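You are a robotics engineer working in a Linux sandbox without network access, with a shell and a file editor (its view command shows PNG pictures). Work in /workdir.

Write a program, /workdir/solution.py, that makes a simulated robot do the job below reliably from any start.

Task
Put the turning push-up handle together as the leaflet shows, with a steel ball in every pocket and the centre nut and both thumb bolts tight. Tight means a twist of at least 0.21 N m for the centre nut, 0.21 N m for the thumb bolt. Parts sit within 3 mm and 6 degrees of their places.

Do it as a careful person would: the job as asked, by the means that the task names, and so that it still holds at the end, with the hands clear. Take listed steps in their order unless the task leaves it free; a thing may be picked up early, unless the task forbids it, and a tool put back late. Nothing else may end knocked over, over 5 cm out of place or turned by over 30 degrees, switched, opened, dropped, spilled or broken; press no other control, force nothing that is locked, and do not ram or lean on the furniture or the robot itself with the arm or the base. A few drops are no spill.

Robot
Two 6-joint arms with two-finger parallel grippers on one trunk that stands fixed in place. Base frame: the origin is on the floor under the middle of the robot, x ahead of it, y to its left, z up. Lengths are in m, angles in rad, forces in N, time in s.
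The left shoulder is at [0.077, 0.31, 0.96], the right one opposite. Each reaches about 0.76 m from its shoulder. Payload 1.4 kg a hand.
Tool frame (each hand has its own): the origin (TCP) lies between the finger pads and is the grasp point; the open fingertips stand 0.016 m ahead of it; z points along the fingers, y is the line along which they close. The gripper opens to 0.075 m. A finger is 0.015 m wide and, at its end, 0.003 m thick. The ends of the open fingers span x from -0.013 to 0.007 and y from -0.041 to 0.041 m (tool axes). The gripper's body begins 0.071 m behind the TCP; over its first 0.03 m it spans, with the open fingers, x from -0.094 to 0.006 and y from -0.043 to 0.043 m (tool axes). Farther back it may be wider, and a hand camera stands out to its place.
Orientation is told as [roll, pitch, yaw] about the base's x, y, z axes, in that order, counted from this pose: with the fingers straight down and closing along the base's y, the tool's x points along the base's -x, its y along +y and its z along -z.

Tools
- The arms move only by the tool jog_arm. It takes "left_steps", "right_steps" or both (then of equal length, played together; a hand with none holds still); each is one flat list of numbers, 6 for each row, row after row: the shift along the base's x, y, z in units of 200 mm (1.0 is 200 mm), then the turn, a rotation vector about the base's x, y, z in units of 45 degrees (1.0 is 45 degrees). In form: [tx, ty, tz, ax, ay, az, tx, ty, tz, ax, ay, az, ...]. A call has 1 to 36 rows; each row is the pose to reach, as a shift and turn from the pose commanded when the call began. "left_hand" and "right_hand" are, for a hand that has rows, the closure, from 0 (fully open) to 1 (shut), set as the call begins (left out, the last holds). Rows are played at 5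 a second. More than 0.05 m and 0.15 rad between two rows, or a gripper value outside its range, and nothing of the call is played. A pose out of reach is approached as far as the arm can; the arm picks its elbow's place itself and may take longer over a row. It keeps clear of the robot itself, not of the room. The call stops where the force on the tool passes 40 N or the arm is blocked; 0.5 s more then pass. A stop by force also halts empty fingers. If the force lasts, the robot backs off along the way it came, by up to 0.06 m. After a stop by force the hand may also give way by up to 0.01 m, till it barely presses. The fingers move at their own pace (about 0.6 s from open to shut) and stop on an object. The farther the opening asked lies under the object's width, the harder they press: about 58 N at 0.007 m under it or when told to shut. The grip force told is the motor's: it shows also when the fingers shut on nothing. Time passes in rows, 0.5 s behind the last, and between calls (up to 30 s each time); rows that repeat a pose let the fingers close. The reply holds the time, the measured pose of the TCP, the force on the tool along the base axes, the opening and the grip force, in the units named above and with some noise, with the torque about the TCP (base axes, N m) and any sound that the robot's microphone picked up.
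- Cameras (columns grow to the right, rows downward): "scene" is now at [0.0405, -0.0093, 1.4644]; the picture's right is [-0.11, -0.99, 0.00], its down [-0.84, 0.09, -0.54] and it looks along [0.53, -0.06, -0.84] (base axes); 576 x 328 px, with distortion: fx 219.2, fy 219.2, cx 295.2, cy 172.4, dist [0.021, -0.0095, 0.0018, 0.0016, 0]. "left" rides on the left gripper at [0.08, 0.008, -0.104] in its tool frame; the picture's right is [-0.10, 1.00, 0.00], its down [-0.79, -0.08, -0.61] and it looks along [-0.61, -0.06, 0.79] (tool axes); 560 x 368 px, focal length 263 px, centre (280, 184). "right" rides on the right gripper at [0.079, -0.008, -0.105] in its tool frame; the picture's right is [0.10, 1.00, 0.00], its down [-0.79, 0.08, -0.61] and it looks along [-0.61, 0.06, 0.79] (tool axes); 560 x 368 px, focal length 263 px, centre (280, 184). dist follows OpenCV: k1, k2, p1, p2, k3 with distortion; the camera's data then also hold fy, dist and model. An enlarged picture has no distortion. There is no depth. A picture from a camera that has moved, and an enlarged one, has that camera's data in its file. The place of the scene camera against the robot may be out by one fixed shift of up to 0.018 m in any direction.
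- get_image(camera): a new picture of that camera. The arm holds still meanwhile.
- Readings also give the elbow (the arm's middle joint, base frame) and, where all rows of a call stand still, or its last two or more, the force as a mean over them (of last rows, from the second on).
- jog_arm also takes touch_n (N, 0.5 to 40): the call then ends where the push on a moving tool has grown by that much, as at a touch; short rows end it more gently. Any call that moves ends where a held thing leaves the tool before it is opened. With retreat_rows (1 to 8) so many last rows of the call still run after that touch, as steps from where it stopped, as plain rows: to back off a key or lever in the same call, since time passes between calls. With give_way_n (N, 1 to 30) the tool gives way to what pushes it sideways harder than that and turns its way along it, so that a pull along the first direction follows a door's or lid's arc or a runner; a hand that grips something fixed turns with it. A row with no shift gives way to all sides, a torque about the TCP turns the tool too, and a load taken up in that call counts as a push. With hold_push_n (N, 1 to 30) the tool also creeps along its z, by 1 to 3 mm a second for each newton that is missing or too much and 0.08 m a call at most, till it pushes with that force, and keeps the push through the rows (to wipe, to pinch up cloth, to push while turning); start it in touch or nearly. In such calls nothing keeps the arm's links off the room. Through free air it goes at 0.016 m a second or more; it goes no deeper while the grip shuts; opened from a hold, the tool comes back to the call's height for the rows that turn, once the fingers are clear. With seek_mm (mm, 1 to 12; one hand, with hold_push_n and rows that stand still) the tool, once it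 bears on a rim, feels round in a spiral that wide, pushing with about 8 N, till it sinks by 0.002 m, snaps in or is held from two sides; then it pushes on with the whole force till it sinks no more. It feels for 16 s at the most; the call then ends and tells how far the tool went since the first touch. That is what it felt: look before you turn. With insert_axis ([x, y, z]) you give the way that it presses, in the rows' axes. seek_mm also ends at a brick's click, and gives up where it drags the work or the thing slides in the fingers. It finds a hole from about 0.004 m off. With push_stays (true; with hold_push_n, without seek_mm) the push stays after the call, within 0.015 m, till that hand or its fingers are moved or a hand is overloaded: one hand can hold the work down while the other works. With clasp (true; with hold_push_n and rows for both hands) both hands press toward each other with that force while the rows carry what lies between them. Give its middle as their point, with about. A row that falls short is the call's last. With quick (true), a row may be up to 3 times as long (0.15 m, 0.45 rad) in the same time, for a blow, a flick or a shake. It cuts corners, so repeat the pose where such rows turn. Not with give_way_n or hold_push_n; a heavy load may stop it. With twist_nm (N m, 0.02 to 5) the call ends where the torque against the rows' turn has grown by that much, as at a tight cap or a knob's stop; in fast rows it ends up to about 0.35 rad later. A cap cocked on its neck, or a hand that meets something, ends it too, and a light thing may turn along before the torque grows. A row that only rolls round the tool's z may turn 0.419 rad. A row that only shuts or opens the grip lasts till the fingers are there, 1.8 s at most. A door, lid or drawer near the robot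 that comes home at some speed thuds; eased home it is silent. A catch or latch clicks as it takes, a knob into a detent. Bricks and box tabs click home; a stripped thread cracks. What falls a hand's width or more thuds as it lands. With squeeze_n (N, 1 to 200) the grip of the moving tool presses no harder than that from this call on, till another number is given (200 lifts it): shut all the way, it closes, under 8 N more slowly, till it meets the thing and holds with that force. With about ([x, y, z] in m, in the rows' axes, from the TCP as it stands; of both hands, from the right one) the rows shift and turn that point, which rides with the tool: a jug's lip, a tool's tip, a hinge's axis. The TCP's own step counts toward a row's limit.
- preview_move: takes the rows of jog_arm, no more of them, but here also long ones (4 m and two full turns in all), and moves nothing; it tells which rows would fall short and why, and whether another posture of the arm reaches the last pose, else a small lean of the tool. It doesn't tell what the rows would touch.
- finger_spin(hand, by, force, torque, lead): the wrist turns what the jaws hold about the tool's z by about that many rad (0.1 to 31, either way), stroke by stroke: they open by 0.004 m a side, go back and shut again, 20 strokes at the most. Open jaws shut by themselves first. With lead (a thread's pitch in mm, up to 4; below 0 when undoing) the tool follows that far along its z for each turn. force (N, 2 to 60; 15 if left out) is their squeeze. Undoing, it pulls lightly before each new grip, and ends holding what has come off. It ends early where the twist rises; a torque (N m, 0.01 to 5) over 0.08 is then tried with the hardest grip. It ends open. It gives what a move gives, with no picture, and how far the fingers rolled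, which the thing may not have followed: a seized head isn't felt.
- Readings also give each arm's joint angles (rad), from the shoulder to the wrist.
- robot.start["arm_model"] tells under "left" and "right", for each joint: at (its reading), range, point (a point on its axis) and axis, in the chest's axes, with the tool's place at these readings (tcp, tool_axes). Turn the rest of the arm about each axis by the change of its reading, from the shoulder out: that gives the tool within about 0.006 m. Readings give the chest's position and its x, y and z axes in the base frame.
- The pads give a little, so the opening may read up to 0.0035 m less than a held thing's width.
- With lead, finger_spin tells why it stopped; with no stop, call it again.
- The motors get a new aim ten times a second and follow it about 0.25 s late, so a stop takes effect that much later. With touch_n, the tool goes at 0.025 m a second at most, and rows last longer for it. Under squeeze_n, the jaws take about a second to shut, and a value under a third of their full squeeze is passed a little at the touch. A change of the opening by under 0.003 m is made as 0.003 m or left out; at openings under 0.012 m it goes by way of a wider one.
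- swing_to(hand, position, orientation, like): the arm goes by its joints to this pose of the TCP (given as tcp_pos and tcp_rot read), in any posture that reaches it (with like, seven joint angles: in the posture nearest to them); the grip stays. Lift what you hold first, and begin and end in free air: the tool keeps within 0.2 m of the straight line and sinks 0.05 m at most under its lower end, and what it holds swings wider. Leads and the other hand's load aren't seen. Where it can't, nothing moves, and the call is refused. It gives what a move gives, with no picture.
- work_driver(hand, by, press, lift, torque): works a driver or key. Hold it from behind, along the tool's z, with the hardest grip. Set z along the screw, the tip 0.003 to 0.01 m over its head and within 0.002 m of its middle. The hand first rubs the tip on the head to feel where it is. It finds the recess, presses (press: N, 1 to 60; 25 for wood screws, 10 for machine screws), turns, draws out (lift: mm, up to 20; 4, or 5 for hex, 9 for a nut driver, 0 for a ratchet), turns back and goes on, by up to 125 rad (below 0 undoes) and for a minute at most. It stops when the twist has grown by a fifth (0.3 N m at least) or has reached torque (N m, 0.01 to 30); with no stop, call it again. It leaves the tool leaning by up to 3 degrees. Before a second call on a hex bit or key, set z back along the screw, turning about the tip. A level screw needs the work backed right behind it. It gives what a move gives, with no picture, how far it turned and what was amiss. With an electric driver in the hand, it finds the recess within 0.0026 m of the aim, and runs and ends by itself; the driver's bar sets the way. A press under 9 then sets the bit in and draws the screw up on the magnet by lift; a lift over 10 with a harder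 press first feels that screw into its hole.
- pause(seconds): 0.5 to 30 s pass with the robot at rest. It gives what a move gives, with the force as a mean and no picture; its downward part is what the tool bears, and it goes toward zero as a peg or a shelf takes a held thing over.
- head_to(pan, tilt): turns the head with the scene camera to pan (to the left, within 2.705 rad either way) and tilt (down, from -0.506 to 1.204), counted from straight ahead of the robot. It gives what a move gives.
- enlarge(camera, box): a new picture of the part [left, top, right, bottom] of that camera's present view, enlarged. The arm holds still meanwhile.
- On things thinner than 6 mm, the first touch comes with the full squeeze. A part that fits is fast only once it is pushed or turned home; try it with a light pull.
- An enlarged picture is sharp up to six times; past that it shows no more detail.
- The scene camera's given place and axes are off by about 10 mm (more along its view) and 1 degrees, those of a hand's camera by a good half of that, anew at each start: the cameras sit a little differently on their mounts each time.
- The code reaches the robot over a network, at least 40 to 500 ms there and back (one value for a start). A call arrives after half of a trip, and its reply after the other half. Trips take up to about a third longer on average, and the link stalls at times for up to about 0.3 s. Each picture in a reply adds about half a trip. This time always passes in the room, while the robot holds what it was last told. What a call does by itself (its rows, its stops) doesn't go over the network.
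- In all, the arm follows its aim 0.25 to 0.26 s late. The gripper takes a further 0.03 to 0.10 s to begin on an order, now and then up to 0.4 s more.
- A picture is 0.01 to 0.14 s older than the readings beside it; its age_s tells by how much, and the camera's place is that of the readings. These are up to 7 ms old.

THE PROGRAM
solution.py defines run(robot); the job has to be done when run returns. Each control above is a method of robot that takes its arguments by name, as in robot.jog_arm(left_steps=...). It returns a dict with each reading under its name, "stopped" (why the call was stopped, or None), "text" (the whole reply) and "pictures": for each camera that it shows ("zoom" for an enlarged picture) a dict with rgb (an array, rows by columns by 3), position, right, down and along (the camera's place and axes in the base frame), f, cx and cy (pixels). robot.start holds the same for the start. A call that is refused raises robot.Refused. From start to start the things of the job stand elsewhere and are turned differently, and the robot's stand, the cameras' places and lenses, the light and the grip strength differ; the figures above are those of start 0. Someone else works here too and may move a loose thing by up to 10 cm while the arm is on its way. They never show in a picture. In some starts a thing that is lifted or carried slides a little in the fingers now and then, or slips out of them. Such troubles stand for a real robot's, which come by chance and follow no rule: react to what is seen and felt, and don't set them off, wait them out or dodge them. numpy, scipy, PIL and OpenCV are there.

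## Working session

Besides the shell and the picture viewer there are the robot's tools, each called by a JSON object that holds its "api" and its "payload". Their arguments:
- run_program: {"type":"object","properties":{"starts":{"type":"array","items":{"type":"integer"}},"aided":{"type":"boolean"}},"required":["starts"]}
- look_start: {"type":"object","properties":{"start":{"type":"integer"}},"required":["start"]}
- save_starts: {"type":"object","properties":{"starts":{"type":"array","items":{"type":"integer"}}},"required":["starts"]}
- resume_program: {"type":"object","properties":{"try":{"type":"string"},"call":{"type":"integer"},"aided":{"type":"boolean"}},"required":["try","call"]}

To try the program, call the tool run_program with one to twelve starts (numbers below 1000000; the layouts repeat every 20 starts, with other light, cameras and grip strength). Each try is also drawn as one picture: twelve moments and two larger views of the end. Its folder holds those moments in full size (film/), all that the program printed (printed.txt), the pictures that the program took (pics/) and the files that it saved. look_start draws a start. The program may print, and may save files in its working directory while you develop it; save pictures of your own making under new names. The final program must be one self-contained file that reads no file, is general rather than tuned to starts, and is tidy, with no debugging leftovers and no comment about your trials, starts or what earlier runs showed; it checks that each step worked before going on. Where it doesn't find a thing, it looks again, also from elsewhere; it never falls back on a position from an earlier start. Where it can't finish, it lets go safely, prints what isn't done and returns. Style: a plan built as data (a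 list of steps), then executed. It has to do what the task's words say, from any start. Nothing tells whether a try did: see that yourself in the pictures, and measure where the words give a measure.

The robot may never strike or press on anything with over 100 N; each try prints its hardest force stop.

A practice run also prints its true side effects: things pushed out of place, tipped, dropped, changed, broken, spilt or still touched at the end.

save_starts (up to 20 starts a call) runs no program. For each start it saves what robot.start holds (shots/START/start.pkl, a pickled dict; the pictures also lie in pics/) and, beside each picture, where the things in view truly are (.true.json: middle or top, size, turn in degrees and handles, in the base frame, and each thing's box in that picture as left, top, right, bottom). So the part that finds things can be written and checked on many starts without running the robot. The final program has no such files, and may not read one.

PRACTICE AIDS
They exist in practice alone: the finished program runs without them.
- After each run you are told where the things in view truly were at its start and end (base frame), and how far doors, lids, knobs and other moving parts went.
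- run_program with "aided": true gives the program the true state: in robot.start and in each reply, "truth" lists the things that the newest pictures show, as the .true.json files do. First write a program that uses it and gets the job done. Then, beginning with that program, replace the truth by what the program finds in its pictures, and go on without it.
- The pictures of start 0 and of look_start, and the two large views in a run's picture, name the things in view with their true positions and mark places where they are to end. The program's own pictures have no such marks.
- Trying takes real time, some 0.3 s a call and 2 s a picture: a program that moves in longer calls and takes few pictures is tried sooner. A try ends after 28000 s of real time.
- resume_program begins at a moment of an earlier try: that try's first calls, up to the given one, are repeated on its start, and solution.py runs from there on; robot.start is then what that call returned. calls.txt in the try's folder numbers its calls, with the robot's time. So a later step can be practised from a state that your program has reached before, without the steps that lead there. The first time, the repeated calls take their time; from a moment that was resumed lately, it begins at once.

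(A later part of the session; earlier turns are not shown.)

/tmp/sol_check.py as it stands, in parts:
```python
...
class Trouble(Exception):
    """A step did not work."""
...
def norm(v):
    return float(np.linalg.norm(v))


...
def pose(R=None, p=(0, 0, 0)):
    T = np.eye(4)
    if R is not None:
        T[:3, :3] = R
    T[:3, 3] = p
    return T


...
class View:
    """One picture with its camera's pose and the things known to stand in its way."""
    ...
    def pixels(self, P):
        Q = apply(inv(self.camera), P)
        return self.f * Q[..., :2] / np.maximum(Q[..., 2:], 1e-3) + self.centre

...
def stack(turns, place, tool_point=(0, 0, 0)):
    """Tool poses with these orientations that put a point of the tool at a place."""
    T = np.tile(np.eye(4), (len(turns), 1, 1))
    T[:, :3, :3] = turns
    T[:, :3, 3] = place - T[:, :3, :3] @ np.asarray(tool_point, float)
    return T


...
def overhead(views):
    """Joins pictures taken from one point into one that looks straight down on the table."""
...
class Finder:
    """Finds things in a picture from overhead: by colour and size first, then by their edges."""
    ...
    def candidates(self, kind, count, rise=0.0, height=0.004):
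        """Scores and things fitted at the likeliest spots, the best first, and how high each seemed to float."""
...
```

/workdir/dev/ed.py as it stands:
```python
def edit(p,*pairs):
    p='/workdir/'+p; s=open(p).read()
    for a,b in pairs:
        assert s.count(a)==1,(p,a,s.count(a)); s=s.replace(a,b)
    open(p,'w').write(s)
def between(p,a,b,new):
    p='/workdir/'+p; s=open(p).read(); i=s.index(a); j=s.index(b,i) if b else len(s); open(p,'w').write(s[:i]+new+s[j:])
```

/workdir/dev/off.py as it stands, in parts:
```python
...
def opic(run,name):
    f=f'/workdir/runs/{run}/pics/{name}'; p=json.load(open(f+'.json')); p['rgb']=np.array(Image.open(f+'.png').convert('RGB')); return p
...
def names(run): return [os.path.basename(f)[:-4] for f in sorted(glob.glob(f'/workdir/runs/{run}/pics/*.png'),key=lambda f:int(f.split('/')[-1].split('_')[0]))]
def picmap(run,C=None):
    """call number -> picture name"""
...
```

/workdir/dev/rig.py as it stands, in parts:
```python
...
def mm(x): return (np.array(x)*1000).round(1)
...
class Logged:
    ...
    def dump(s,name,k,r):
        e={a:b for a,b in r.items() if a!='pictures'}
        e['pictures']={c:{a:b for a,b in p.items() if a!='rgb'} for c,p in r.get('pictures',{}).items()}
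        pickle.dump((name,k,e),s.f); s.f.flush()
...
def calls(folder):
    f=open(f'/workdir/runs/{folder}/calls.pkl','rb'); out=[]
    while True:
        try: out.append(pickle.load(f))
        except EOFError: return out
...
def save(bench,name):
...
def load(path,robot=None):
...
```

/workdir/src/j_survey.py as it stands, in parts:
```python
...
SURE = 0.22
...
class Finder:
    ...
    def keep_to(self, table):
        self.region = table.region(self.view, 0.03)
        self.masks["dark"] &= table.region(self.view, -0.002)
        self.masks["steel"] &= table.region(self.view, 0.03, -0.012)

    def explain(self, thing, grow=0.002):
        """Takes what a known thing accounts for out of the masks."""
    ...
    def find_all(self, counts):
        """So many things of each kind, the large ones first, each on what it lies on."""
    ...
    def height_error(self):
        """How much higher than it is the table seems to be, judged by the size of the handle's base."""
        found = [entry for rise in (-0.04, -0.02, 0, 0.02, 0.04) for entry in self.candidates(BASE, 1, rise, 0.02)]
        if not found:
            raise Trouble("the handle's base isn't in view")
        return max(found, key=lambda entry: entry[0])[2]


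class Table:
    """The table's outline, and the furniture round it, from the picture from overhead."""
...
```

```bash
cd /workdir && ls runs/061_start308/pics | head -30 | tr '\n' ' '; cat src/j_survey.py
```

```text
000_left.json 000_left.png 000_right.json 000_right.png 000_scene.json 000_scene.png 005_scene.json 005_scene.png 006_zoom.json 006_zoom.png 007_zoom.json 007_zoom.png 008_zoom.json 008_zoom.png 009_zoom.json 009_zoom.png 010_zoom.json 010_zoom.png 011_zoom.json 011_zoom.png 012_zoom.json 012_zoom.png 013_zoom.json 013_zoom.png 014_zoom.json 014_zoom.png 015_zoom.json 015_zoom.png 016_zoom.json 016_zoom.png # ---------------------------------------------------------------- finding things on the table

MAP_PIXEL = 0.0008
MAP_LOW, MAP_HIGH = np.array([0.1, -0.72]), np.array([0.86, 0.72])


def overhead(views):
    """Joins pictures taken from one point into one that looks straight down on the table."""
    eye = views[0].camera[:3, 3]
    height, width = np.round((MAP_HIGH - MAP_LOW) / MAP_PIXEL).astype(int)
    rows, columns = np.mgrid[:height, :width].astype(np.float32)
    ground = np.stack([MAP_HIGH[0] - rows * MAP_PIXEL, MAP_HIGH[1] - columns * MAP_PIXEL, TABLE_Z + 0 * rows], -1)
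    total, weights = np.zeros((height, width, 3), np.float32), np.full((height, width), 1e-9, np.float32)
    for view in views:
        uv = view.pixels(ground).astype(np.float32)
        weight = (np.clip(np.minimum(uv, view.size - 1 - uv).min(-1), 0, 40) * (view.f / 1000) ** 6).astype(np.float32)
        total += weight[..., None] * view.colours(uv, view.rgb)
        weights += weight
    cy, cx = (MAP_HIGH - eye[:2]) / MAP_PIXEL + 0.5
    return View(dict(rgb=(total / weights[..., None]).astype(np.uint8), f=(eye[2] - TABLE_Z) / MAP_PIXEL, cx=cx, cy=cy,
                     right=-EY, down=-EX, along=-EZ, position=eye))


def hue_masks(view):
    """Where the picture has each of the colours that matter, judged against the table's."""
    tones = view.tones
    light, red, yellow = tones.mean(2), tones[..., 0] - tones[..., 1], tones[..., 1] - tones[..., 2]
    beige = (abs(yellow - 0.175) < 0.09) & (abs(red - 0.17) < 0.15) & (light > 4.2)
    if beige.sum() < 500:
        raise Trouble("no table in the picture")
    for _ in range(2):
        light, red, yellow = (channel - np.median(channel[beige]) for channel in (light, red, yellow))
        beige = (abs(yellow) < 0.06) & (abs(red) < 0.06) & (light > -0.7)
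    neutral = (yellow < -0.07) & (red < 0.25) & view.rgb.any(2)
    smooth = cv2.GaussianBlur(light, (0, 0), 1.5)
    return dict(table=beige, red=red > 0.35, wood=(yellow > 0.08) & (yellow < 0.3) & (red < 0.35), bronze=yellow > 0.29,
                dark=(red < 0.1) & (neutral & (smooth < -0.2) | (smooth < -0.7)), steel=neutral & (smooth > -0.33),
                white=neutral & (red < -0.035) & (light > 0.0))


def disk(radius):
    return cv2.getStructuringElement(cv2.MORPH_ELLIPSE, (2 * int(radius / MAP_PIXEL) + 1,) * 2)


def largest_patch(mask):
    """Convex outline of the largest patch in a mask, without its thin offshoots."""
    solid = ndimage.binary_fill_holes(np.pad(cv2.morphologyEx(mask.astype(np.uint8), cv2.MORPH_CLOSE, disk(0.002)),
                                             ((1, 0), (0, 0)), constant_values=1))[1:]
    solid = cv2.morphologyEx(solid.astype(np.uint8), cv2.MORPH_OPEN, disk(0.008))
    outlines = cv2.findContours(solid, cv2.RETR_EXTERNAL, cv2.CHAIN_APPROX_SIMPLE)[0]
    return cv2.convexHull(max(outlines, key=cv2.contourArea))[:, 0] if outlines else None


def silhouette(solids, project, size, grow=0.0):
    mask = np.zeros(size[::-1], np.uint8)
    for frame, half, is_round in solids:
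        ring = [rz(a)[:2, 0] for a in np.arange(24) * np.pi / 12] if is_round else itertools.product((-1, 1), repeat=2)
        P = apply(frame, [(half + grow) * (x, y, z) for x, y in ring for z in (-1, 1)])
        cv2.fillConvexPoly(mask, cv2.convexHull(np.round(8 * project(P)).astype(np.int32)), 1, shift=3)
    return mask > 0


def rests(turn, height, span, step=10):
    """Poses on the table with one turn, at headings up to `span` degrees."""
    return [pose(rz(yaw * DEG) @ turn, (0, 0, TABLE_Z + height)) for yaw in range(0, span, step)]


UP, FALLEN = np.eye(3), ry(np.pi / 2)
SIGNS = {  # a kind's colour, and for each way it can rest, the solids of that colour and the poses
    BASE: ("dark", [(BASE.solids[:1], rests(UP, 0, 60, 6))]),
    DISC: ("red", [(DISC.solids[:1], rests(UP, 0, 180, 6))]),
    TRAY: ("wood", [(TRAY.solids[:1], rests(UP, 0, 180, 6))]),
    BLOCK: ("wood", [(BLOCK.solids, rests(UP, 0, 180, 6))]),
    BAR: ("dark", [(BAR.solids, sum((rests(rx(roll * DEG), 0.016, 180) for roll in range(0, 180, 30)), []))]),
    REST: ("wood", [(REST.solids, rests(UP, 0, 180, 6))]),
    NUT: ("dark", [([cylinder(0.014, 0.006, 0.0166)], rests(UP, 0, 60, 15))]),
    BOLT: ("red", [(BOLT.solids[1:2], rests(ry(82.5 * DEG), 0.0028, 360, 6))]),
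    BUSH: ("bronze", [(BUSH.solids, rests(UP, 0, 1)), (BUSH.solids, rests(FALLEN, 0.01, 180, 15))]),
    UPRIGHT: ("steel", [([cylinder(0.0105, 0.054, 0.058)], rests(UP, 0, 1)),
                        ([cylinder(0.007, 0, SPIGOT_TOP)], rests(FALLEN, 0.011, 360))]),
    BALL: ("steel", [([cylinder(0.007, -0.001, 0.001)], rests(UP, BALL_RADIUS, 1))]),
}
FIXTURES = (TRAY, BLOCK, REST)
SUPPORTS = (BASE, DISC) + FIXTURES
SURE = 0.22


def play_about(thing, pivot, shifts, turns):
    """Information matrix for a thing that may shift along these vectors and turn about these, round a pivot."""
    spread, lever = np.zeros((6, 6)), np.eye(6)
    spread[:3, :3], spread[3:, 3:] = (np.transpose(vectors) @ vectors for vectors in (shifts, turns))
    lever[:3, 3:] = np.cross(np.eye(3), thing.pose[:3, 3] - pivot).T
    return np.linalg.inv(lever @ spread @ lever.T)


def resting(thing, shift, height):
    """What is believed of a loose thing: it may turn about the vertical and roll, but only some kinds tip."""
    tip = {BOLT: 0.04, BAR: 0.06}.get(thing.kind, 0.004)
    return play_about(thing, thing.middle, np.diag([shift, shift, height]),
                      np.vstack([tip * np.eye(3), 0.1 * EZ, 0.25 * thing.axis]))


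def along_sight(T, point, eye, rise):
    """T raised along the line of sight to one of its points."""
    return shifted(T, (eye - point) * rise / (eye - point)[2])


def settled(thing, supports, eye):
    """The pose of a thing, found as if on the table, once it is raised onto what it lies on."""
    for support in supports if thing.kind not in SUPPORTS else ():
        _, half, is_round = support.kind.solids[0]
        rise = support.pose[2, 3] + 2 * half[2] - TABLE_Z
        if support.kind is REST:
            rise, half = 0.006, np.array([0.025, 0.008]) * (abs(thing.axis @ support.pose[:3, 0]) > 0.98)
        raised = Thing(thing.kind, along_sight(thing.pose, thing.middle, eye, rise))
        x, y, _ = abs(apply(inv(support.pose), raised.middle))
        if np.hypot(x, y) < half[0] if is_round else x < half[0] and y < half[1]:
            return raised.pose
    return thing.pose


class Finder:
    """Finds things in a picture from overhead: by colour and size first, then by their edges."""

    def __init__(self, view, blanks=()):
        self.view, self.masks, self.screens, self.supports = view, hue_masks(view), [], []
        self.blanks = blanks    # things that were looked for in vain
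        self.log = []  # DEV
        self.covered, self.region = np.zeros(view.size[::-1], bool), np.ones(view.size[::-1], bool)

    def keep_to(self, table):
        self.region = table.region(self.view, 0.03)
        self.masks["dark"] &= table.region(self.view, -0.002)
        self.masks["steel"] &= table.region(self.view, 0.03, -0.012)

    def explain(self, thing, grow=0.002):
        """Takes what a known thing accounts for out of the masks."""
        view, kind = self.view, thing.kind
        shadow = silhouette(thing.solids(), view.pixels, view.size, grow)
        for hue in ("wood",) if kind in FIXTURES else ("dark",) if kind is BASE else self.masks:
            self.masks[hue] = self.masks[hue] & ~shadow
        if kind is BASE and shadow.any():
            light = view.tones.mean(2)
            self.masks["steel"] &= ~shadow | (light > np.median(light[shadow]) + 0.22)
            self.masks["steel"] &= ~silhouette(thing.solids()[1:2], view.pixels, view.size, 0.002)
        if kind in SUPPORTS and kind not in (REST, BLOCK):
            self.supports.insert(0, thing)
        self.covered |= shadow
        self.screens.append((kind.shape, thing.pose))

    def spots(self, kind, patch, poses, count):
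        """Where the kind's colour shows in the outline of the patch: for each spot the share and the poses."""
        mask = self.masks[SIGNS[kind][0]] + np.float32(0.6 * (kind in FIXTURES)) * self.covered
        mask = cv2.resize(mask.astype(np.float32), None, fx=0.5, fy=0.5, interpolation=cv2.INTER_AREA)
        half, shares, known = int((1.1 * kind.radius + 0.008) / MAP_PIXEL / 2), [], {}
        for T in poses:
            solids, middle = [(T @ frame, *more) for frame, *more in patch], (T @ patch[0][0])[:3, 3]
            heading_matters = kind not in (BASE, DISC, NUT, BOLT)
            key = round(heading(T[:3, 0 if kind is BAR or kind in FIXTURES else 2]), 2) * heading_matters
            if key not in known:
                inner, near, far = (silhouette(solids, lambda P: half - (P - middle)[:, 1::-1] / MAP_PIXEL / 2,
                                               (2 * half + 1,) * 2, grow and grow + 0.08 * patch[0][1].max())
                                    for grow in (0, 0.003, 0.007))
                kernel = inner / inner.sum() - 0.7 * (far & ~near) / (far & ~near).sum()
                known[key] = cv2.filter2D(mask, -1, kernel.astype(np.float32), borderType=cv2.BORDER_CONSTANT)
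            shares.append(known[key])
        best = np.max(list(known.values()), 0) * self.region[:2 * len(mask):2, :2 * mask.shape[1]:2]
        for _ in range(count):
            y, x = np.unravel_index(best.argmax(), best.shape)
            if best[y, x] < 0.22:
                break
            middles = [(T, (T @ patch[0][0])[:3, 3]) for T, share in zip(poses, shares) if share[y, x] > 0.85 * best[y, x]]
            yield float(best[y, x]), [shifted(T, self.view.on_level((2 * x + 0.5, 2 * y + 0.5), middle[2]) - middle)
                                      for T, middle in middles]
            cv2.circle(best, (int(x), int(y)), int(0.55 * half), 0, -1)

    def candidates(self, kind, count, rise=0.0, height=0.004):
        """Scores and things fitted at the likeliest spots, the best first, and how high each seemed to float."""
        found, eye = [], self.view.camera[:3, 3]
        for patch, poses in SIGNS[kind][1]:
            for share, starts in self.spots(kind, patch, [shifted(T, rise * EZ) for T in poses], count):
                starts = [settled(Thing(kind, T), self.supports, eye) for T in starts]
                part = self.view.crop(Thing(kind, starts[0]).middle, 2 * kind.radius + 0.015)
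                reach = 0.003 + (0.6 if kind is BLOCK else 0.12) * kind.radius
                starts = sorted((slide(part, kind.shape, T, reach, self.screens) for T in starts), key=lambda S: -S[1])
                best = max((fit([part], kind.shape, T, resting(Thing(kind, T), 0.003, height), screens=self.screens,
                                spreads=(3, 2, 1.5, 1, 1)) for T, _ in starts[:6]), key=lambda found: found.quality)
                if kind is BAR and share * best.quality > SURE:
                    prior = resting(Thing(kind, best.pose), 0.003, height)
                    best = best_fit([part], kind.shape, best.pose, prior, self.screens, 30, 0.85, 0.005)
                thing = Thing(kind, best.pose)
                afloat = thing.middle[2] - Thing(kind, starts[0][0]).middle[2]
                thing.pose = along_sight(thing.pose, thing.middle, eye, -afloat)
                found.append((share * best.quality, thing, rise + afloat))
        return sorted(found, key=lambda entry: -entry[0])

    def find(self, kind, count):
        things = []
        for score, thing, _ in self.candidates(kind, 3 * count + 2) if count else ():
            doubted = [blank for blank in self.blanks if blank.kind is kind and score < 0.5]
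            apart = all(norm(thing.middle - other.middle) > 0.014 for other in things + doubted)
            self.log.append((kind.name, round(score, 2), apart and len(things) < count, thing.middle))  # DEV
            if score > SURE and apart and len(things) < count:
                things.append(thing)
        for thing in things:
            self.explain(thing)
        return things

    def best_score(self, kind):
        return max((entry[0] for entry in self.candidates(kind, 3)), default=0.0)

    def shows_ball(self, base, pocket):
        """Whether a pocket of the base gleams as a ball does against the dark plate."""
        spots = np.array([r * rz(r + k * np.pi / 6)[:2, 0] for r in (0.25, 0.5, 0.75) for k in range(12)])

        def tones(place):
            point = apply(base.pose, place)
            return self.view.colours(self.view.pixels(point) + BALL_RADIUS * self.view.scale(point) * spots[None]).mean(2)

        plate = np.median([tones(rz(np.pi / 6) @ other + PLATE_TOP * EZ) for other in POCKETS])
        return np.percentile(tones(pocket + (PLATE_TOP + BALL_RADIUS) * EZ), 85) > plate + 0.2

    def find_all(self, counts):
        """So many things of each kind, the large ones first, each on what it lies on."""
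        things = []
        for kind in SIGNS:
            if kind is BLOCK and self.best_score(REST) > self.best_score(BLOCK):
                things += self.find(REST, 1)
            things += self.find(kind, counts[kind] - sum(thing.kind is kind for thing in things))
        for bar in (thing for thing in things if thing.kind is BAR):
            bar.pose = settled(bar, [thing for thing in things if thing.kind is REST], self.view.camera[:3, 3])
        return things

    def height_error(self):
        """How much higher than it is the table seems to be, judged by the size of the handle's base."""
        found = [entry for rise in (-0.04, -0.02, 0, 0.02, 0.04) for entry in self.candidates(BASE, 1, rise, 0.02)]
        if not found:
            raise Trouble("the handle's base isn't in view")
        return max(found, key=lambda entry: entry[0])[2]


class Table:
    """The table's outline, and the furniture round it, from the picture from overhead."""

    def __init__(self, finder):
        view, masks = finder.view, finder.masks
        top = largest_patch(cv2.morphologyEx(masks["table"].astype(np.uint8), cv2.MORPH_OPEN, disk(0.008)))
        if top is None:
            raise Trouble("the table isn't in view")
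        corners = view.on_level(cv2.boxPoints(cv2.minAreaRect(top)), TABLE_Z)
        self.pose = standing(corners.mean(0), wrap(heading(corners[1] - corners[0]), np.pi / 2))
        self.half = abs(apply(inv(self.pose), corners[0]))
        depth, width, _ = self.half
        self.furniture = [brick((depth, -2, 0), (depth + 1, 2, 2)),                 # wall
                          brick((-depth - 0.1, width + 0.04, 0), (1, 2, 0.23)),     # tool chest
                          brick((-0.05, -2, 0), (1, -width - 0.06, 0.09))]          # boxes on the side table
        self.leaflet = []
        sheet = largest_patch(masks["white"])
        if sheet is not None and cv2.contourArea(sheet) * MAP_PIXEL ** 2 > 0.01:
            P = apply(inv(self.pose), view.on_level(sheet, TABLE_Z))
            left, right = P[np.argmax(P @ (-1, 0.3, 0))], P[np.argmax(P @ (-1, -0.3, 0))]
            foot = pose(rz(heading(left - right) - np.pi / 2), (left + right) / 2)
            side = norm(left - right) / 2 + 0.005
            board, plate = brick((-0.003, -side, 0), (0.03, side, 0.32)), brick((0, -side, 0), (0.15, side, 0.003))
            self.leaflet = [(foot @ pose(ry(25 * DEG)) @ board[0], *board[1:]), (foot @ plate[0], *plate[1:])]

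    def solids(self):
        return [(self.pose @ frame, *more) for frame, *more in self.furniture + self.leaflet]

    def region(self, view, aside, ahead=0.0):
        """The part of a picture that shows the table top, and so much beyond its edges."""
        frame, half, _ = brick(-self.half - (ahead / 2, aside, 0), self.half + (ahead, aside, 0.001))
        top = silhouette([(self.pose @ frame, half, False)], view.pixels, view.size)
        face = [(self.pose @ frame @ pose(p=(0.002 - half[0], 0, 0)), half * (0.06, 1, 1), False)
                for frame, half, _ in self.leaflet[:1]]
        foot = [(self.pose @ frame, half + (0, 0.004, 0), False) for frame, half, _ in self.leaflet[1:]]
        return top & ~silhouette(face + foot, view.pixels, view.size)

    def free_spots(self, margin):
        """Points on the table top, well inside its edges."""
        xs, ys = (np.arange(margin - half, half - margin, 0.02) for half in self.half[:2])
        return apply(self.pose, [(x, y, 0) for x in xs for y in ys])


def head_picture(robot):
    """The table as the head's camera sees it, put together from enlarged pictures."""
    robot.head_to(pan=0.0, tilt=1.0)
    whole, tiles = View(robot.get_image(camera="scene")["pictures"]["scene"]), []
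    for x, y, span in [(0.52, 0, 0.75)] + list(itertools.product((0.3, 0.49, 0.68), (0.45, 0.15, -0.15, -0.45), [0.22])):
        point = np.array([x, y, TABLE_Z])
        size = whole.size / np.clip(whole.size[0] / 2 / (whole.scale(point) * span), 1, 6)
        corner = np.clip(whole.pixels(point) - size / 2, 0, whole.size - size)
        reply = robot.enlarge(camera="scene", box=np.r_[corner, corner + size].round(2).tolist())
        tiles.append(View(reply["pictures"]["zoom"]))
    return overhead(tiles)
```

View /workdir/runs/061_start308/film.png

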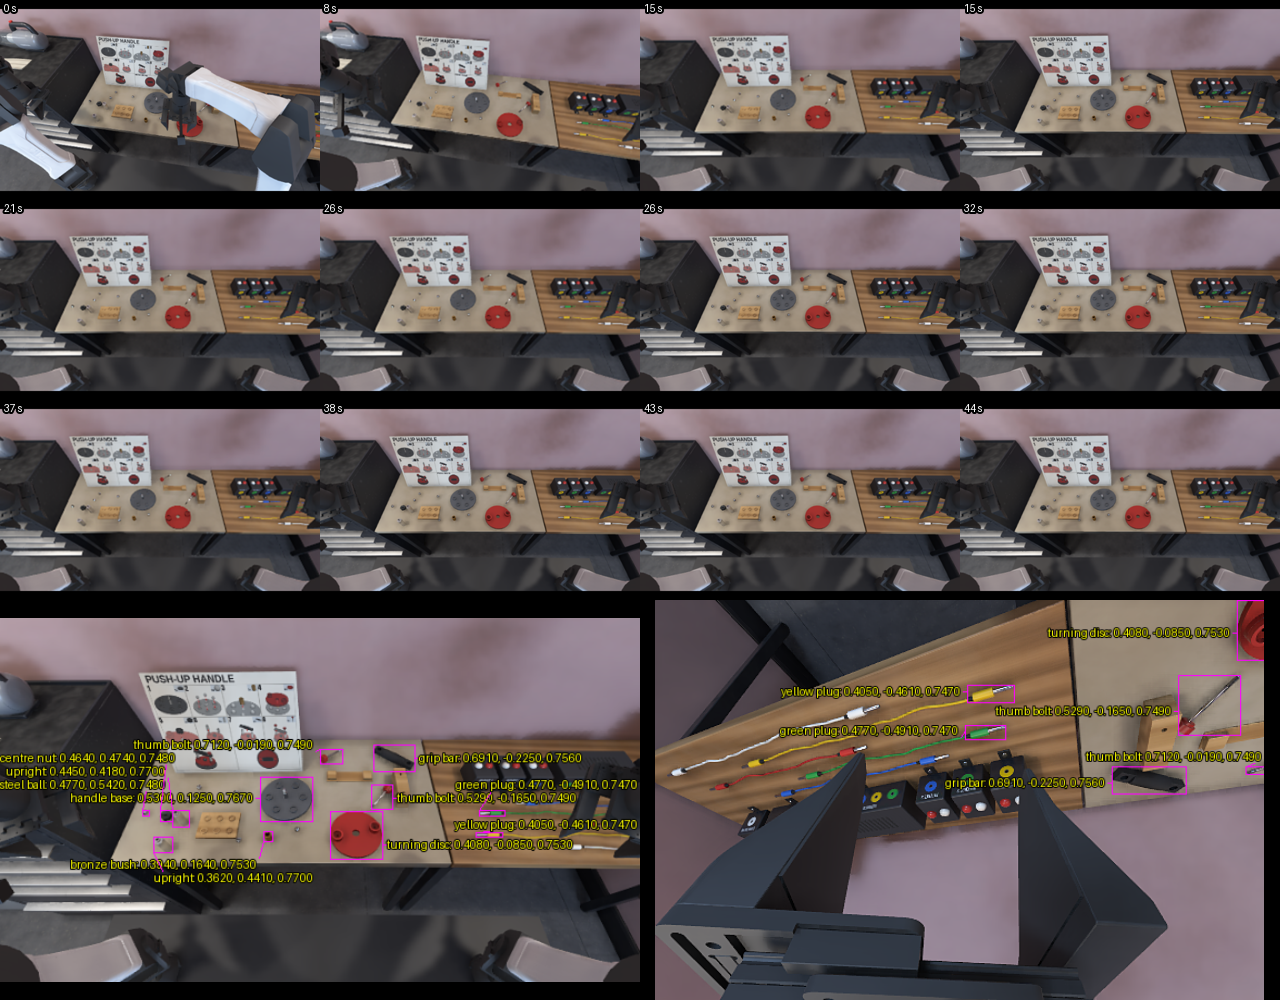

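```bash
cd /workdir && cat dev/off.py | head -40; cat > dev/t69.py <<'E'
import sys
exec(open('/workdir/dev/rig.py').read())
from PIL import Image
def picture(run,n,C):
    r=C[n][2]; c,p=list(r['pictures'].items())[0]
    return dict(p,rgb=np.array(Image.open(glob.glob(f'/workdir/runs/{run}/pics/{n:03d}_*.png')[0]).convert('RGB')))
def first_map(run,k=0):
    C=calls(run); n=[i for i,c in enumerate(C) if c[0]=='head_to'][k]
    return overhead([View(picture(run,i,C)) for i in range(n+2,n+15)])
if __name__=='__main__':
    v=first_map(sys.argv[1]); f=Finder(v)
    for rise in (-0.04,-0.02,0,0.02,0.04): print(rise,[(round(s,2),t.middle,round(a,3)) for s,t,a in f.candidates(BASE,2,rise,0.02)])
    im=v.rgb.copy(); m=np.zeros_like(im); m[f.masks['dark']]=(0,0,255); m[f.masks['table']]=(0,160,0); m[f.masks['steel']]=(255,255,255)
    Image.fromarray(np.vstack([im,m])).resize((1080,1140)).save('/workdir/pics/m.png')
E
python dev/t69.py 061_start308
```

```text
exec(open('/workdir/dev/rig.py').read())
from PIL import Image
def grid(ims,cols,out='/workdir/pics/m.png'):
    h=max(i.shape[0] for i in ims); w=max(i.shape[1] for i in ims); W=np.zeros((h*((len(ims)+cols-1)//cols),w*cols,3),np.uint8)
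    for k,i in enumerate(ims): W[(k//cols)*h:(k//cols)*h+i.shape[0],(k%cols)*w:(k%cols)*w+i.shape[1]]=i
    Image.fromarray(W).save(out)
def draw(v,items,k=1,screens=(),text='',gamma=1):
    im=cv2.resize(v.rgb,None,fx=k,fy=k,interpolation=cv2.INTER_CUBIC)
    if gamma!=1: im=(255*(im/255.)**gamma).astype(np.uint8)
    for i,(sh,T) in enumerate(items):
        P,uv,n=v.trace(sh,T,screens,5)
        for u in uv: cv2.circle(im,tuple(np.round((u+.5)*k-.5).astype(int).tolist()),1 if k>1 else 0,[(0,255,0),(0,255,255),(255,255,0)][i%3],-1)
    if text: cv2.putText(im,text,(4,14),0,0.45,(255,255,0),1)
    return im
def opic(run,name):
    f=f'/workdir/runs/{run}/pics/{name}'; p=json.load(open(f+'.json')); p['rgb']=np.array(Image.open(f+'.png').convert('RGB')); return p
def oarm(st,h):
    a=Arm.__new__(Arm); a.hand=h; a.load=a.grip=a.way=None; a.told_mount=st[h][2]; a.aim=st[h][1]; a.f=263.1; a.frame=np.array([560,368]); a.assume(st[h][0]); return a
def oview(run,name,a,gap):
    v=View(opic(run,name)); a.read=v.read=v.told@inv(a.told_mount); v.tool=a.tool; v.camera=v.tool@a.mount; v.screens=[(finger_shape(gap)[1],v.tool)]; return v
def ostate(run,name='state.pkl'): return pickle.load(open(f'/workdir/runs/{run}/{name}','rb'))
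def names(run): return [os.path.basename(f)[:-4] for f in sorted(glob.glob(f'/workdir/runs/{run}/pics/*.png'),key=lambda f:int(f.split('/')[-1].split('_')[0]))]
def picmap(run,C=None):
    """call number -> picture name"""
    C=C or calls(run); N=[n for n in names(run) if not n.startswith('000')]; out={}; i=0
    for n,(name,k,r) in enumerate(C):
        if n and r.get('pictures'):
            for c,p in r['pictures'].items():
                while i<len(N):
                    j=json.load(open(f'/workdir/runs/{run}/pics/{N[i]}.json')); i+=1
                    if np.allclose(j['position'],p['position']) and abs(j['cx']-p['cx'])<.01 and abs(j['f']-p['f'])<.1: out[n]=N[i-1]; break
    return out
def stepcalls(run):
    return {int(l.split()[1]):int(l.split('@call ')[1].split()[0]) for l in open(f'/workdir/runs/{run}/log.txt') if l.startswith('STEP')}
def cview(run,C,PM,n,bench):
    h=C[n][1]['camera']; a=bench.arms[h=='right']; gap=next(C[m][2][h+'_finger_gap'] for m in range(n,-1,-1) if h+'_finger_gap' in C[m][2])
    return oview(run,PM[n],a,gap),a
-0.04 [(0.42, array([ 0.568, -0.177,  0.712]), -0.04), (0.15, array([0.452, 0.341, 0.712]), -0.041)]
-0.02 [(0.39, array([ 0.554, -0.174,  0.732]), -0.021), (0.14, array([0.444, 0.334, 0.732]), -0.018)]
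0 [(0.42, array([ 0.542, -0.171,  0.752]), -0.002), (0.15, array([0.431, 0.324, 0.752]), -0.001)]
0.02 [(0.43, array([ 0.53 , -0.163,  0.772]), 0.022), (0.16, array([0.424, 0.321, 0.772]), 0.02)]
0.04 [(0.41, array([ 0.517, -0.16 ,  0.792]), 0.041), (0.17, array([0.412, 0.312, 0.792]), 0.042)]
```

View /workdir/pics/m.png

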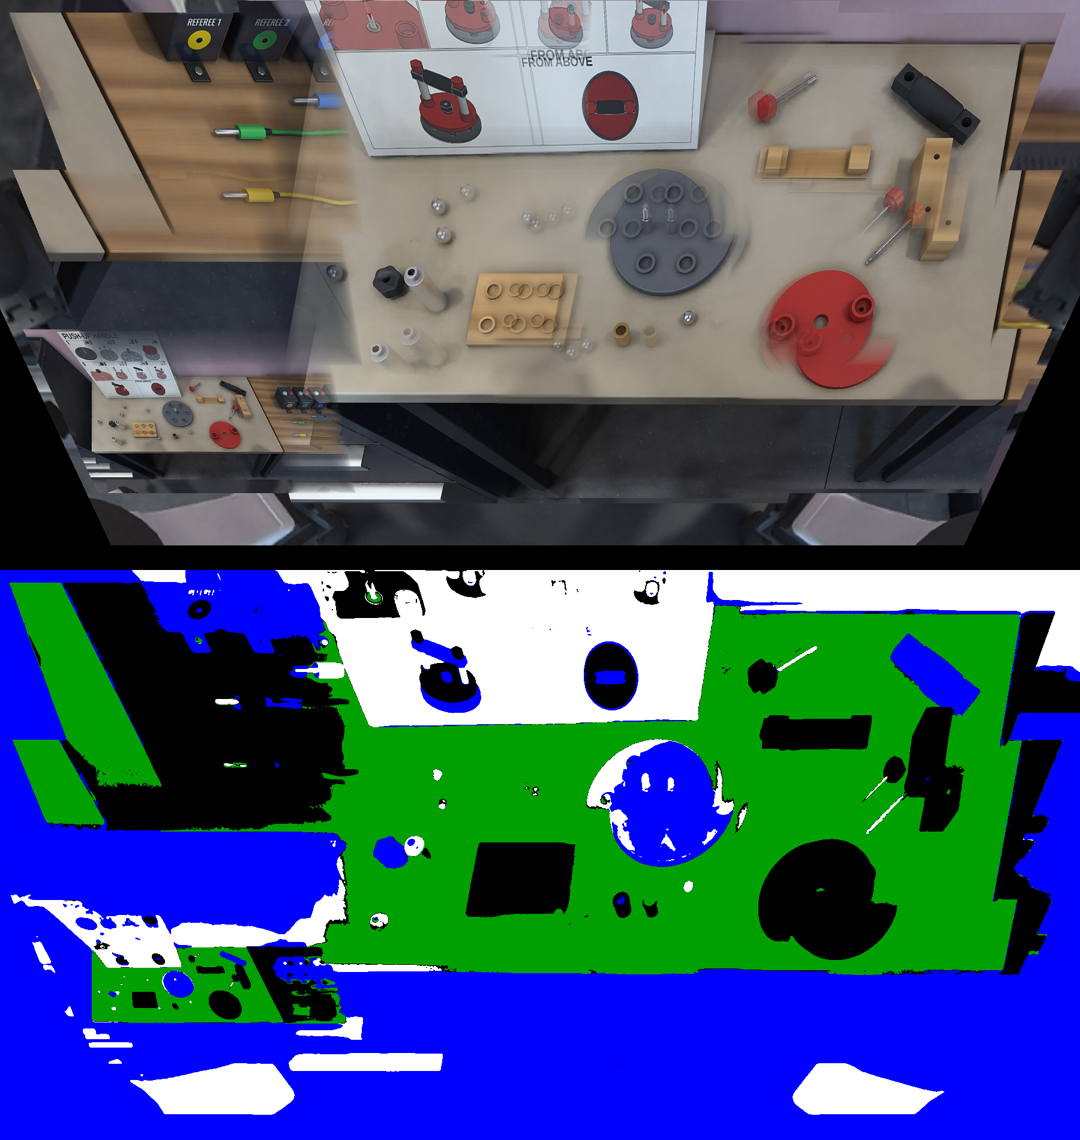

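```bash
cd /workdir && head -8 runs/061_start308/calls.txt; python - <<'E'
exec(open('/workdir/dev/off.py').read())
print([c[0] for c in calls('061_start308')][:8]); print(list(picmap('061_start308').items())[:5])
E
```

```text
1 3.0 s jog_arm
2 7.8 s jog_arm
3 8.9 s head_to
4 9.0 s get_image
5 9.1 s enlarge
6 9.2 s enlarge
7 9.3 s enlarge
8 9.4 s enlarge
['start', 'jog_arm', 'jog_arm', 'head_to', 'get_image', 'enlarge', 'enlarge', 'enlarge']
[(4, '005_scene'), (5, '006_zoom'), (6, '007_zoom'), (7, '008_zoom'), (8, '009_zoom')]
```

```bash
cd /workdir && cat > dev/t69.py <<'E'
import sys
exec(open('/workdir/dev/off.py').read())
def first_map(run,k=0):
    N=names(run); n=[i for i,x in enumerate(N) if x.endswith('scene') and not x.startswith('000')][k]
    return overhead([View(opic(run,x)) for x in N[n+1:n+14]])
if __name__=='__main__':
    v=first_map(sys.argv[1]); f=Finder(v)
    for rise in (-0.04,-0.02,0,0.02,0.04): print(rise,[(round(s,2),t.middle,round(a,3)) for s,t,a in f.candidates(BASE,2,rise,0.02)])
    im=v.rgb.copy(); m=np.zeros_like(im); m[f.masks['dark']]=(0,0,255); m[f.masks['table']]=(0,160,0); m[f.masks['steel']]=(255,255,255);m[f.masks['steel']&f.masks['dark']]=(0,255,255)
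    Image.fromarray(np.vstack([im,m])).resize((1080,1140)).save('/workdir/pics/m.png')
E
python dev/t69.py 061_start308
```

```text
-0.04 [(0.18, array([ 0.683, -0.547,  0.712]), -0.042), (0.05, array([0.185, 0.676, 0.712]), -0.043)]
-0.02 [(0.17, array([ 0.663, -0.541,  0.732]), -0.02), (0.05, array([0.18 , 0.659, 0.732]), -0.022)]
0 [(0.17, array([ 0.647, -0.525,  0.752]), 0.0), (0.04, array([0.176, 0.642, 0.752]), -0.001)]
0.02 [(0.16, array([ 0.642, -0.503,  0.772]), 0.02), (0.05, array([0.167, 0.626, 0.772]), 0.022)]
0.04 [(0.16, array([ 0.624, -0.487,  0.792]), 0.041), (0.06, array([0.17 , 0.605, 0.792]), 0.038)]
```

View /workdir/pics/m.png

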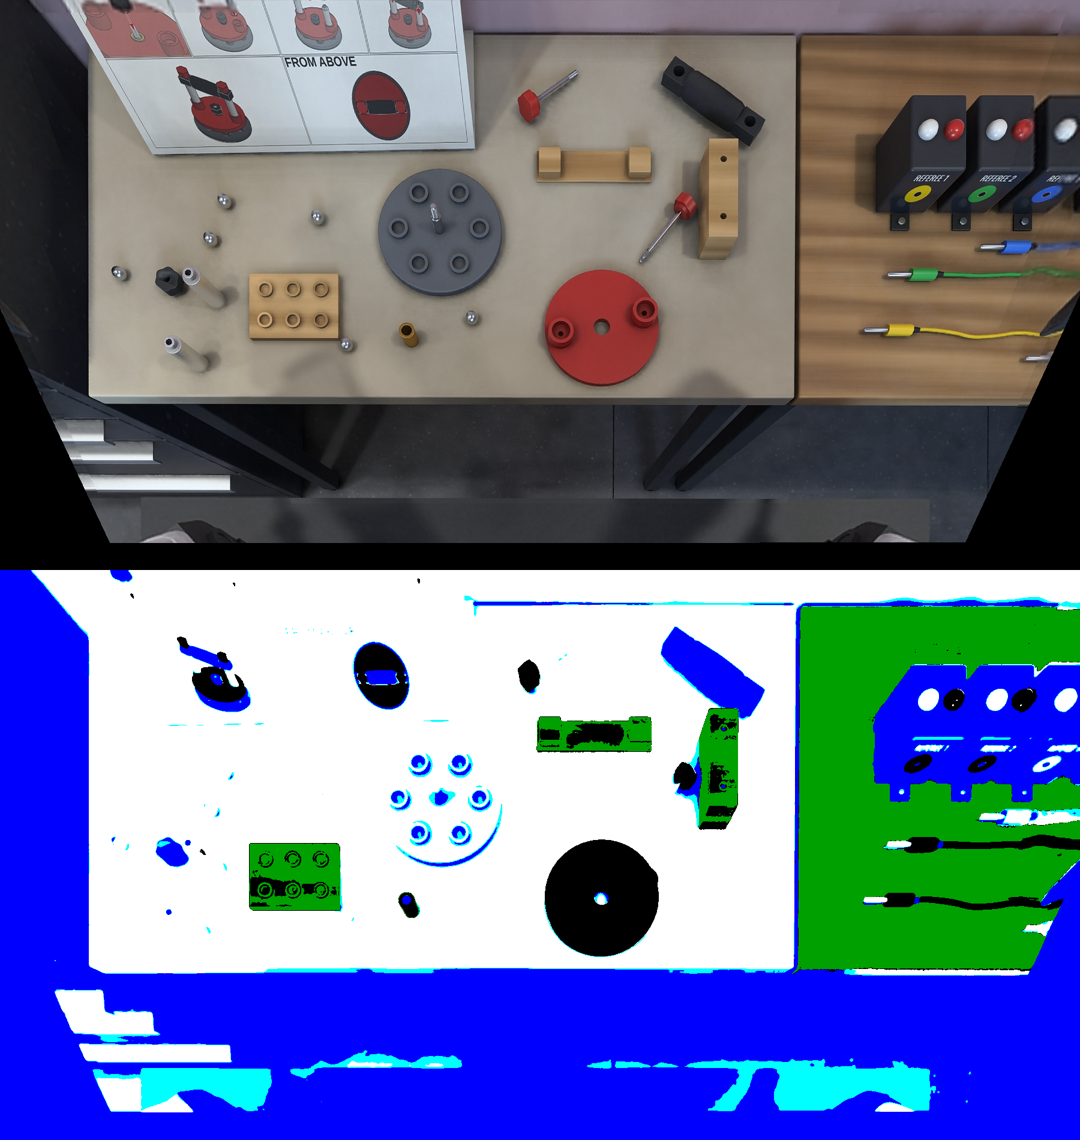

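```bash
cd /workdir && ls shots | tr '\n' ' '; sed -n 1,75p src/d_fit.py
```

```text
0 1 10 11 12 13 14 15 16 17 18 19 2 3 4 5 6 7 8 9 # ---------------------------------------------------------------- pictures and model fitting

class View:
    """One picture with its camera's pose and the things known to stand in its way."""

    def __init__(self, picture, camera=None, screens=()):
        self.rgb = np.ascontiguousarray(picture["rgb"][..., :3])
        self.f, self.centre = picture["f"], np.array([picture["cx"], picture["cy"]]) - 0.5
        self.size = np.array(self.rgb.shape[1::-1])
        U, _, V = np.linalg.svd(np.c_[picture["right"], picture["down"], picture["along"]])
        self.told = pose(U @ V, picture["position"])
        self.camera = self.told if camera is None else camera
        self.screens = list(screens)
        self.tones = cv2.GaussianBlur(np.log(self.rgb.astype(np.float32) + 20), (0, 0), 0.8)
        self._slopes = None

    def pixels(self, P):
        Q = apply(inv(self.camera), P)
        return self.f * Q[..., :2] / np.maximum(Q[..., 2:], 1e-3) + self.centre

    def rays(self, uv):
        xy = (np.asarray(uv, float) - self.centre) / self.f
        return unit(np.concatenate([xy, np.ones_like(xy[..., :1])], -1)) @ self.camera[:3, :3].T

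    def on_level(self, uv, z):
        rays, eye = self.rays(uv), self.camera[:3, 3]
        return eye + rays * (z - eye[2]) / np.minimum(rays[..., 2:], -1e-3)

    def scale(self, point):
        """Pixels to the metre at a point."""
        return self.f / norm(point - self.camera[:3, 3])

    def crop(self, point, span):
        """The part of the picture within `span` of a point."""
        middle, half = self.pixels(point), span * self.scale(point)
        (x0, y0), (x1, y1) = np.clip([middle - half, middle + half], (0, 0), self.size - 12).astype(int)
        right, down, along, position = self.camera[:3].T
        return View(dict(rgb=self.rgb[y0:y1 + 12, x0:x1 + 12], f=self.f, cx=self.centre[0] + 0.5 - x0,
                         cy=self.centre[1] + 0.5 - y0, right=right, down=down, along=along, position=position),
                    screens=self.screens)

    def shows(self, P, screens=(), border=4):
        uv = self.pixels(P)
        shown = ((uv > border) & (uv < self.size - 1 - border)).all(1)
        for shape, T in self.screens + list(screens):
            if shown.any():
                local = inv(T)
                shown[shown] = ~shape.hides(apply(local, self.camera[:3, 3]), apply(local, P[shown]), -0.0006)
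        return shown

    def trace(self, shape, T, screens=(), spacing=5):
        """Points, pixels and pixel normals of the edges that a part at T should show."""
        eye = apply(inv(T), self.camera[:3, 3])
        P, along = shape.outline(eye, spacing / self.scale(T[:3, 3]))
        free = ~shape.hides(eye, P)
        P, along = apply(T, P[free]), along[free] @ T[:3, :3].T
        shown = self.shows(P, screens)
        P, uv = P[shown], self.pixels(P[shown])
        along = unit(self.pixels(P + 1e-4 * along[shown]) - uv)
        return P, uv, np.c_[along[:, 1], -along[:, 0]]

    def colours(self, uv, image=None):
        uv = np.asarray(uv, np.float32)
        return cv2.remap(self.tones if image is None else image, uv[..., 0], uv[..., 1],
                         cv2.INTER_LINEAR, borderMode=cv2.BORDER_REPLICATE)

    def find_edges(self, uv, normal, spread):
        """Distance along each normal to the likeliest edge, and how clear that edge is."""
        reach = int(min(3 * spread + 2, 40))
        steps, along = np.arange(-reach - 1, reach + 2), np.c_[-normal[:, 1], normal[:, 0]]
        line = sum(self.colours((uv + t * along)[:, None] + steps[:, None] * normal[:, None])
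                   for t in (-1.5, 0, 1.5))
        slope = np.linalg.norm(line[:, 2:] - line[:, :-2], axis=2) / 6
        inner = slope[:, 1:-1]
        peaks = np.where((inner >= slope[:, 2:]) & (inner > slope[:, :-2]), inner, 0)
```

{"api": "save_starts", "payload": {"starts": [308,1001,1002,1003,1004,1005,1006,1007,1008,1009,1010,1011,1012,1013,1014,1015,1016,1017,1018,1019]}}

```text
shots/308: start.pkl, pics/000_scene.true.json, pics/000_right.true.json, pics/000_left.true.json
shots/1001: start.pkl, pics/000_scene.true.json, pics/000_right.true.json, pics/000_left.true.json
shots/1002: start.pkl, pics/000_scene.true.json, pics/000_right.true.json, pics/000_left.true.json
shots/1003: start.pkl, pics/000_scene.true.json, pics/000_right.true.json, pics/000_left.true.json
shots/1004: start.pkl, pics/000_scene.true.json, pics/000_right.true.json, pics/000_left.true.json
shots/1005: start.pkl, pics/000_scene.true.json, pics/000_right.true.json, pics/000_left.true.json
shots/1006: start.pkl, pics/000_scene.true.json, pics/000_right.true.json, pics/000_left.true.json
shots/1007: start.pkl, pics/000_scene.true.json, pics/000_right.true.json, pics/000_left.true.json
shots/1008: start.pkl, pics/000_scene.true.json, pics/000_right.true.json, pics/000_left.true.json
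shots/1009: start.pkl, pics/000_scene.true.json, pics/000_right.true.json, pics/000_left.true.json
shots/1010: start.pkl, pics/000_scene.true.json, pics/000_right.true.json, pics/000_left.true.json
shots/1011: start.pkl, pics/000_scene.true.json, pics/000_right.true.json, pics/000_left.true.json
shots/1012: start.pkl, pics/000_scene.true.json, pics/000_right.true.json, pics/000_left.true.json
shots/1013: start.pkl, pics/000_scene.true.json, pics/000_right.true.json, pics/000_left.true.json
shots/1014: start.pkl, pics/000_scene.true.json, pics/000_right.true.json, pics/000_left.true.json
shots/1015: start.pkl, pics/000_scene.true.json, pics/000_right.true.json, pics/000_left.true.json
shots/1016: start.pkl, pics/000_scene.true.json, pics/000_right.true.json, pics/000_left.true.json
shots/1017: start.pkl, pics/000_scene.true.json, pics/000_right.true.json, pics/000_left.true.json
shots/1018: start.pkl, pics/000_scene.true.json, pics/000_right.true.json, pics/000_left.true.json
shots/1019: start.pkl, pics/000_scene.true.json, pics/000_right.true.json, pics/000_left.true.json
```

```bash
cd /workdir && cat > dev/t70.py <<'E'
# build a library of first maps (one per start) with truth
import sys
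exec(open('/workdir/dev/off.py').read())
os.makedirs('/workdir/maps',exist_ok=True)
for d in sorted(glob.glob('/workdir/runs/*_start*'),reverse=True):
    run=os.path.basename(d); s=run.split('start')[1]
    if os.path.exists(f'/workdir/maps/{s}.pkl') or int(run[:3])<45: continue
    try:
        N=names(run); n=[i for i,x in enumerate(N) if x.endswith('scene') and not x.startswith('000')][0]
        if n>5: continue
        v=overhead([View(opic(run,x)) for x in N[n+1:n+14]])
    except Exception as e: continue
    pickle.dump(dict(rgb=v.rgb,f=v.f,cx=v.centre[0]+.5,cy=v.centre[1]+.5,**dict(zip(('right','down','along','position'),v.told[:3].T))),open(f'/workdir/maps/{s}.pkl','wb'))
E
python dev/t70.py; ls maps | wc -l; cat > dev/t71.py <<'E'
exec(open('/workdir/dev/off.py').read())
for f in sorted(glob.glob('/workdir/maps/*.pkl'),key=lambda f:int(f.split('/')[-1][:-4])):
    v=View(pickle.load(open(f,'rb'))); t=v.tones
    L=np.stack([t.mean(2),t[...,0]-t[...,1],t[...,1]-t[...,2]],-1)
    (c0,r0),(c1,r1)=v.pixels(np.array([[.62,.25,TABLE_Z],[.38,-.25,TABLE_Z]])).astype(int)
    a=L[r0:r1,c0:c1].reshape(-1,3); m=np.median(a,0)
    for _ in range(3): m=np.median(a[(abs(a-m)<(.5,.05,.05)).all(1)],0)
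    print(f.split('/')[-1][:-4],m.round(2),end=' | ')
E
python dev/t71.py
```

```text
53
0 [4.99 0.1  0.17] | 1 [5.06 0.09 0.13] | 2 [5.03 0.1  0.17] | 3 [5.18 0.08 0.12] | 4 [5.15 0.08 0.12] | 5 [5.06 0.09 0.13] | 6 [5.09 0.12 0.15] | 7 [5.05 0.08 0.1 ] | 8 [5.13 0.08 0.13] | 9 [5.09 0.08 0.12] | 10 [5.07 0.08 0.13] | 11 [5.26 0.11 0.13] | 12 [4.91 0.13 0.15] | 13 [5.16 0.1  0.14] | 14 [5.15 0.07 0.1 ] | 15 [5.19 0.06 0.1 ] | 16 [5.33 0.05 0.09] | 17 [5.   0.08 0.14] | 18 [5.1  0.13 0.14] | 19 [5.14 0.06 0.15] | 101 [5.01 0.09 0.13] | 103 [4.98 0.09 0.14] | 104 [4.98 0.08 0.1 ] | 105 [5.13 0.1  0.13] | 106 [5.11 0.11 0.17] | 108 [5.01 0.08 0.11] | 109 [5.08 0.11 0.1 ] | 110 [5.24 0.09 0.14] | 113 [5.21 0.11 0.17] | 114 [4.96 0.06 0.12] | 115 [4.96 0.11 0.16] | 118 [5.07 0.16 0.16] | 200 [5.06 0.13 0.12] | 202 [4.99 0.06 0.11] | 207 [5.16 0.1  0.13] | 208 [5.05 0.13 0.16] | 209 [4.99 0.12 0.16] | 211 [5.35 0.15 0.13] | 212 [4.99 0.08 0.14] | 215 [5.05 0.09 0.1 ] | 216 [5.08 0.1  0.12] | 217 [5.08 0.08 0.15] | 218 [5.11 0.09 0.13] | 219 [5.01 0.13 0.16] | 301 [5.25 0.1  0.12] | 304 [5.11 0.1  0.13] | 306 [5.14 0.11 0.15] | 308 [5.1  0.04 0.07] | 313 [5.17 0.07 0.09] | 328 [5.1  0.09 0.11] | 348 [5.03 0.13 0.15] | 368 [5.19 0.1  0.11] | 388 [5.23 0.1  0.11] | 
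```

```bash
cd /workdir && python - <<'E'
exec(open('/workdir/dev/ed.py').read())
edit('src/j_survey.py',
("""    beige = (abs(yellow - 0.175) < 0.09) & (abs(red - 0.17) < 0.15) & (light > 4.2)
    if beige.sum() < 500:
        raise Trouble("no table in the picture")
    for _ in range(2):
""","""    beige = (abs(yellow - 0.125) < 0.115) & (abs(red - 0.095) < 0.125) & (light > 4.2)
    if beige.sum() < 500:
        raise Trouble("no table in the picture")
    for _ in range(3):
"""))
E
cat > dev/t72.py <<'E'
# survey of library maps under synthetic casts; compare with the plain survey
import sys
exec(open('/workdir/dev/off.py').read())
from multiprocessing import Pool
def survey(p):
    view=View(p); finder=Finder(view); h=finder.height_error()
    view.camera=pose(p=-h*EZ)@view.camera
    table=Table(finder); finder.keep_to(table)
    found=finder.candidates(BASE,3,0)
    if not found or found[0][0]<SURE: return None,table,finder,0
    base=found[0][1]; finder.explain(base)
    return [base]+finder.find_all({k:n-(k is BASE) for k,n in STOCK.items()}),table,finder,found[0][0]
def cast(p,red,yellow,light):
    t=View(p).tones; v=View(p)
    L=np.stack([t.mean(2),t[...,0]-t[...,1],t[...,1]-t[...,2]],-1)
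    (c0,r0),(c1,r1)=v.pixels(np.array([[.62,.25,TABLE_Z],[.38,-.25,TABLE_Z]])).astype(int)
    a=L[r0:r1,c0:c1].reshape(-1,3); m=np.median(a,0)
    for _ in range(3): m=np.median(a[(abs(a-m)<(.5,.05,.05)).all(1)],0)
    g=np.exp(1.13*np.array([red-m[1],0,m[2]-yellow])+1.13*(light-m[0]))
    return dict(p,rgb=np.clip(p['rgb']*g,0,255).astype(np.uint8))
def one(s):
    p=pickle.load(open(f'/workdir/maps/{s}.pkl','rb')); out=''
    try: ref,table,f,sc=survey(p)
    except Exception as e: return f'{s} PLAIN FAILS {e}'
    if ref is None: return f'{s} PLAIN no base'
    out=f"{s} base {sc:.2f} n={len(ref)} weak={min(x[1] for x in f.log if x[2])} sheet={len(table.leaflet)}"
    rng=np.random.default_rng(int(s))
    for k in range(int(sys.argv[1])):
        a=rng.uniform(0,2*np.pi); red,yellow,light=.095+.085*np.cos(a),.128+.085*np.sin(a),rng.choice([4.75,5.1,5.42])
        try: th,tb,f,sc=survey(cast(p,red,yellow,light))
        except Exception as e: out+=f' | ({red:.2f},{yellow:.2f},{light}) FAILS {e}'; continue
        if th is None: out+=f' | ({red:.2f},{yellow:.2f},{light}) no base'; continue
        lost=[t.kind.name for t in ref if not any(u.kind is t.kind and norm((u.middle-t.middle)[:2])<.012 for u in th)]
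        extra=[t.kind.name for t in th if not any(u.kind is t.kind and norm((u.middle-t.middle)[:2])<.012 for u in ref)]
        if lost or extra or len(tb.leaflet)!=len(table.leaflet) or norm(tb.half-table.half)>.01: out+=f' | ({red:.2f},{yellow:.2f},{light}) lost {lost} extra {extra} sheet {len(tb.leaflet)} half {mm(tb.half-table.half)[:2]}'
    return out
if __name__=='__main__':
    S=sys.argv[2:] or sorted((f.split('/')[-1][:-4] for f in glob.glob('/workdir/maps/*.pkl')),key=int)
    with Pool(2) as P:
        for o in P.imap(one,S): print(o,flush=True)
E
export OMP_NUM_THREADS=1 OPENBLAS_NUM_THREADS=1; time python dev/t72.py 2 308 313 16 211
```

```text
308 base 0.95 n=18 weak=0.45 sheet=2 | (0.06,0.05,5.42) lost ['ball'] extra ['ball'] sheet 2 half [0. 0.]
313 base 0.94 n=18 weak=0.37 sheet=2
16 base 0.94 n=18 weak=0.38 sheet=2
211 base 0.94 n=18 weak=0.54 sheet=2
real	1m3.868s
user	1m59.625s
sys	0m1.858s
```

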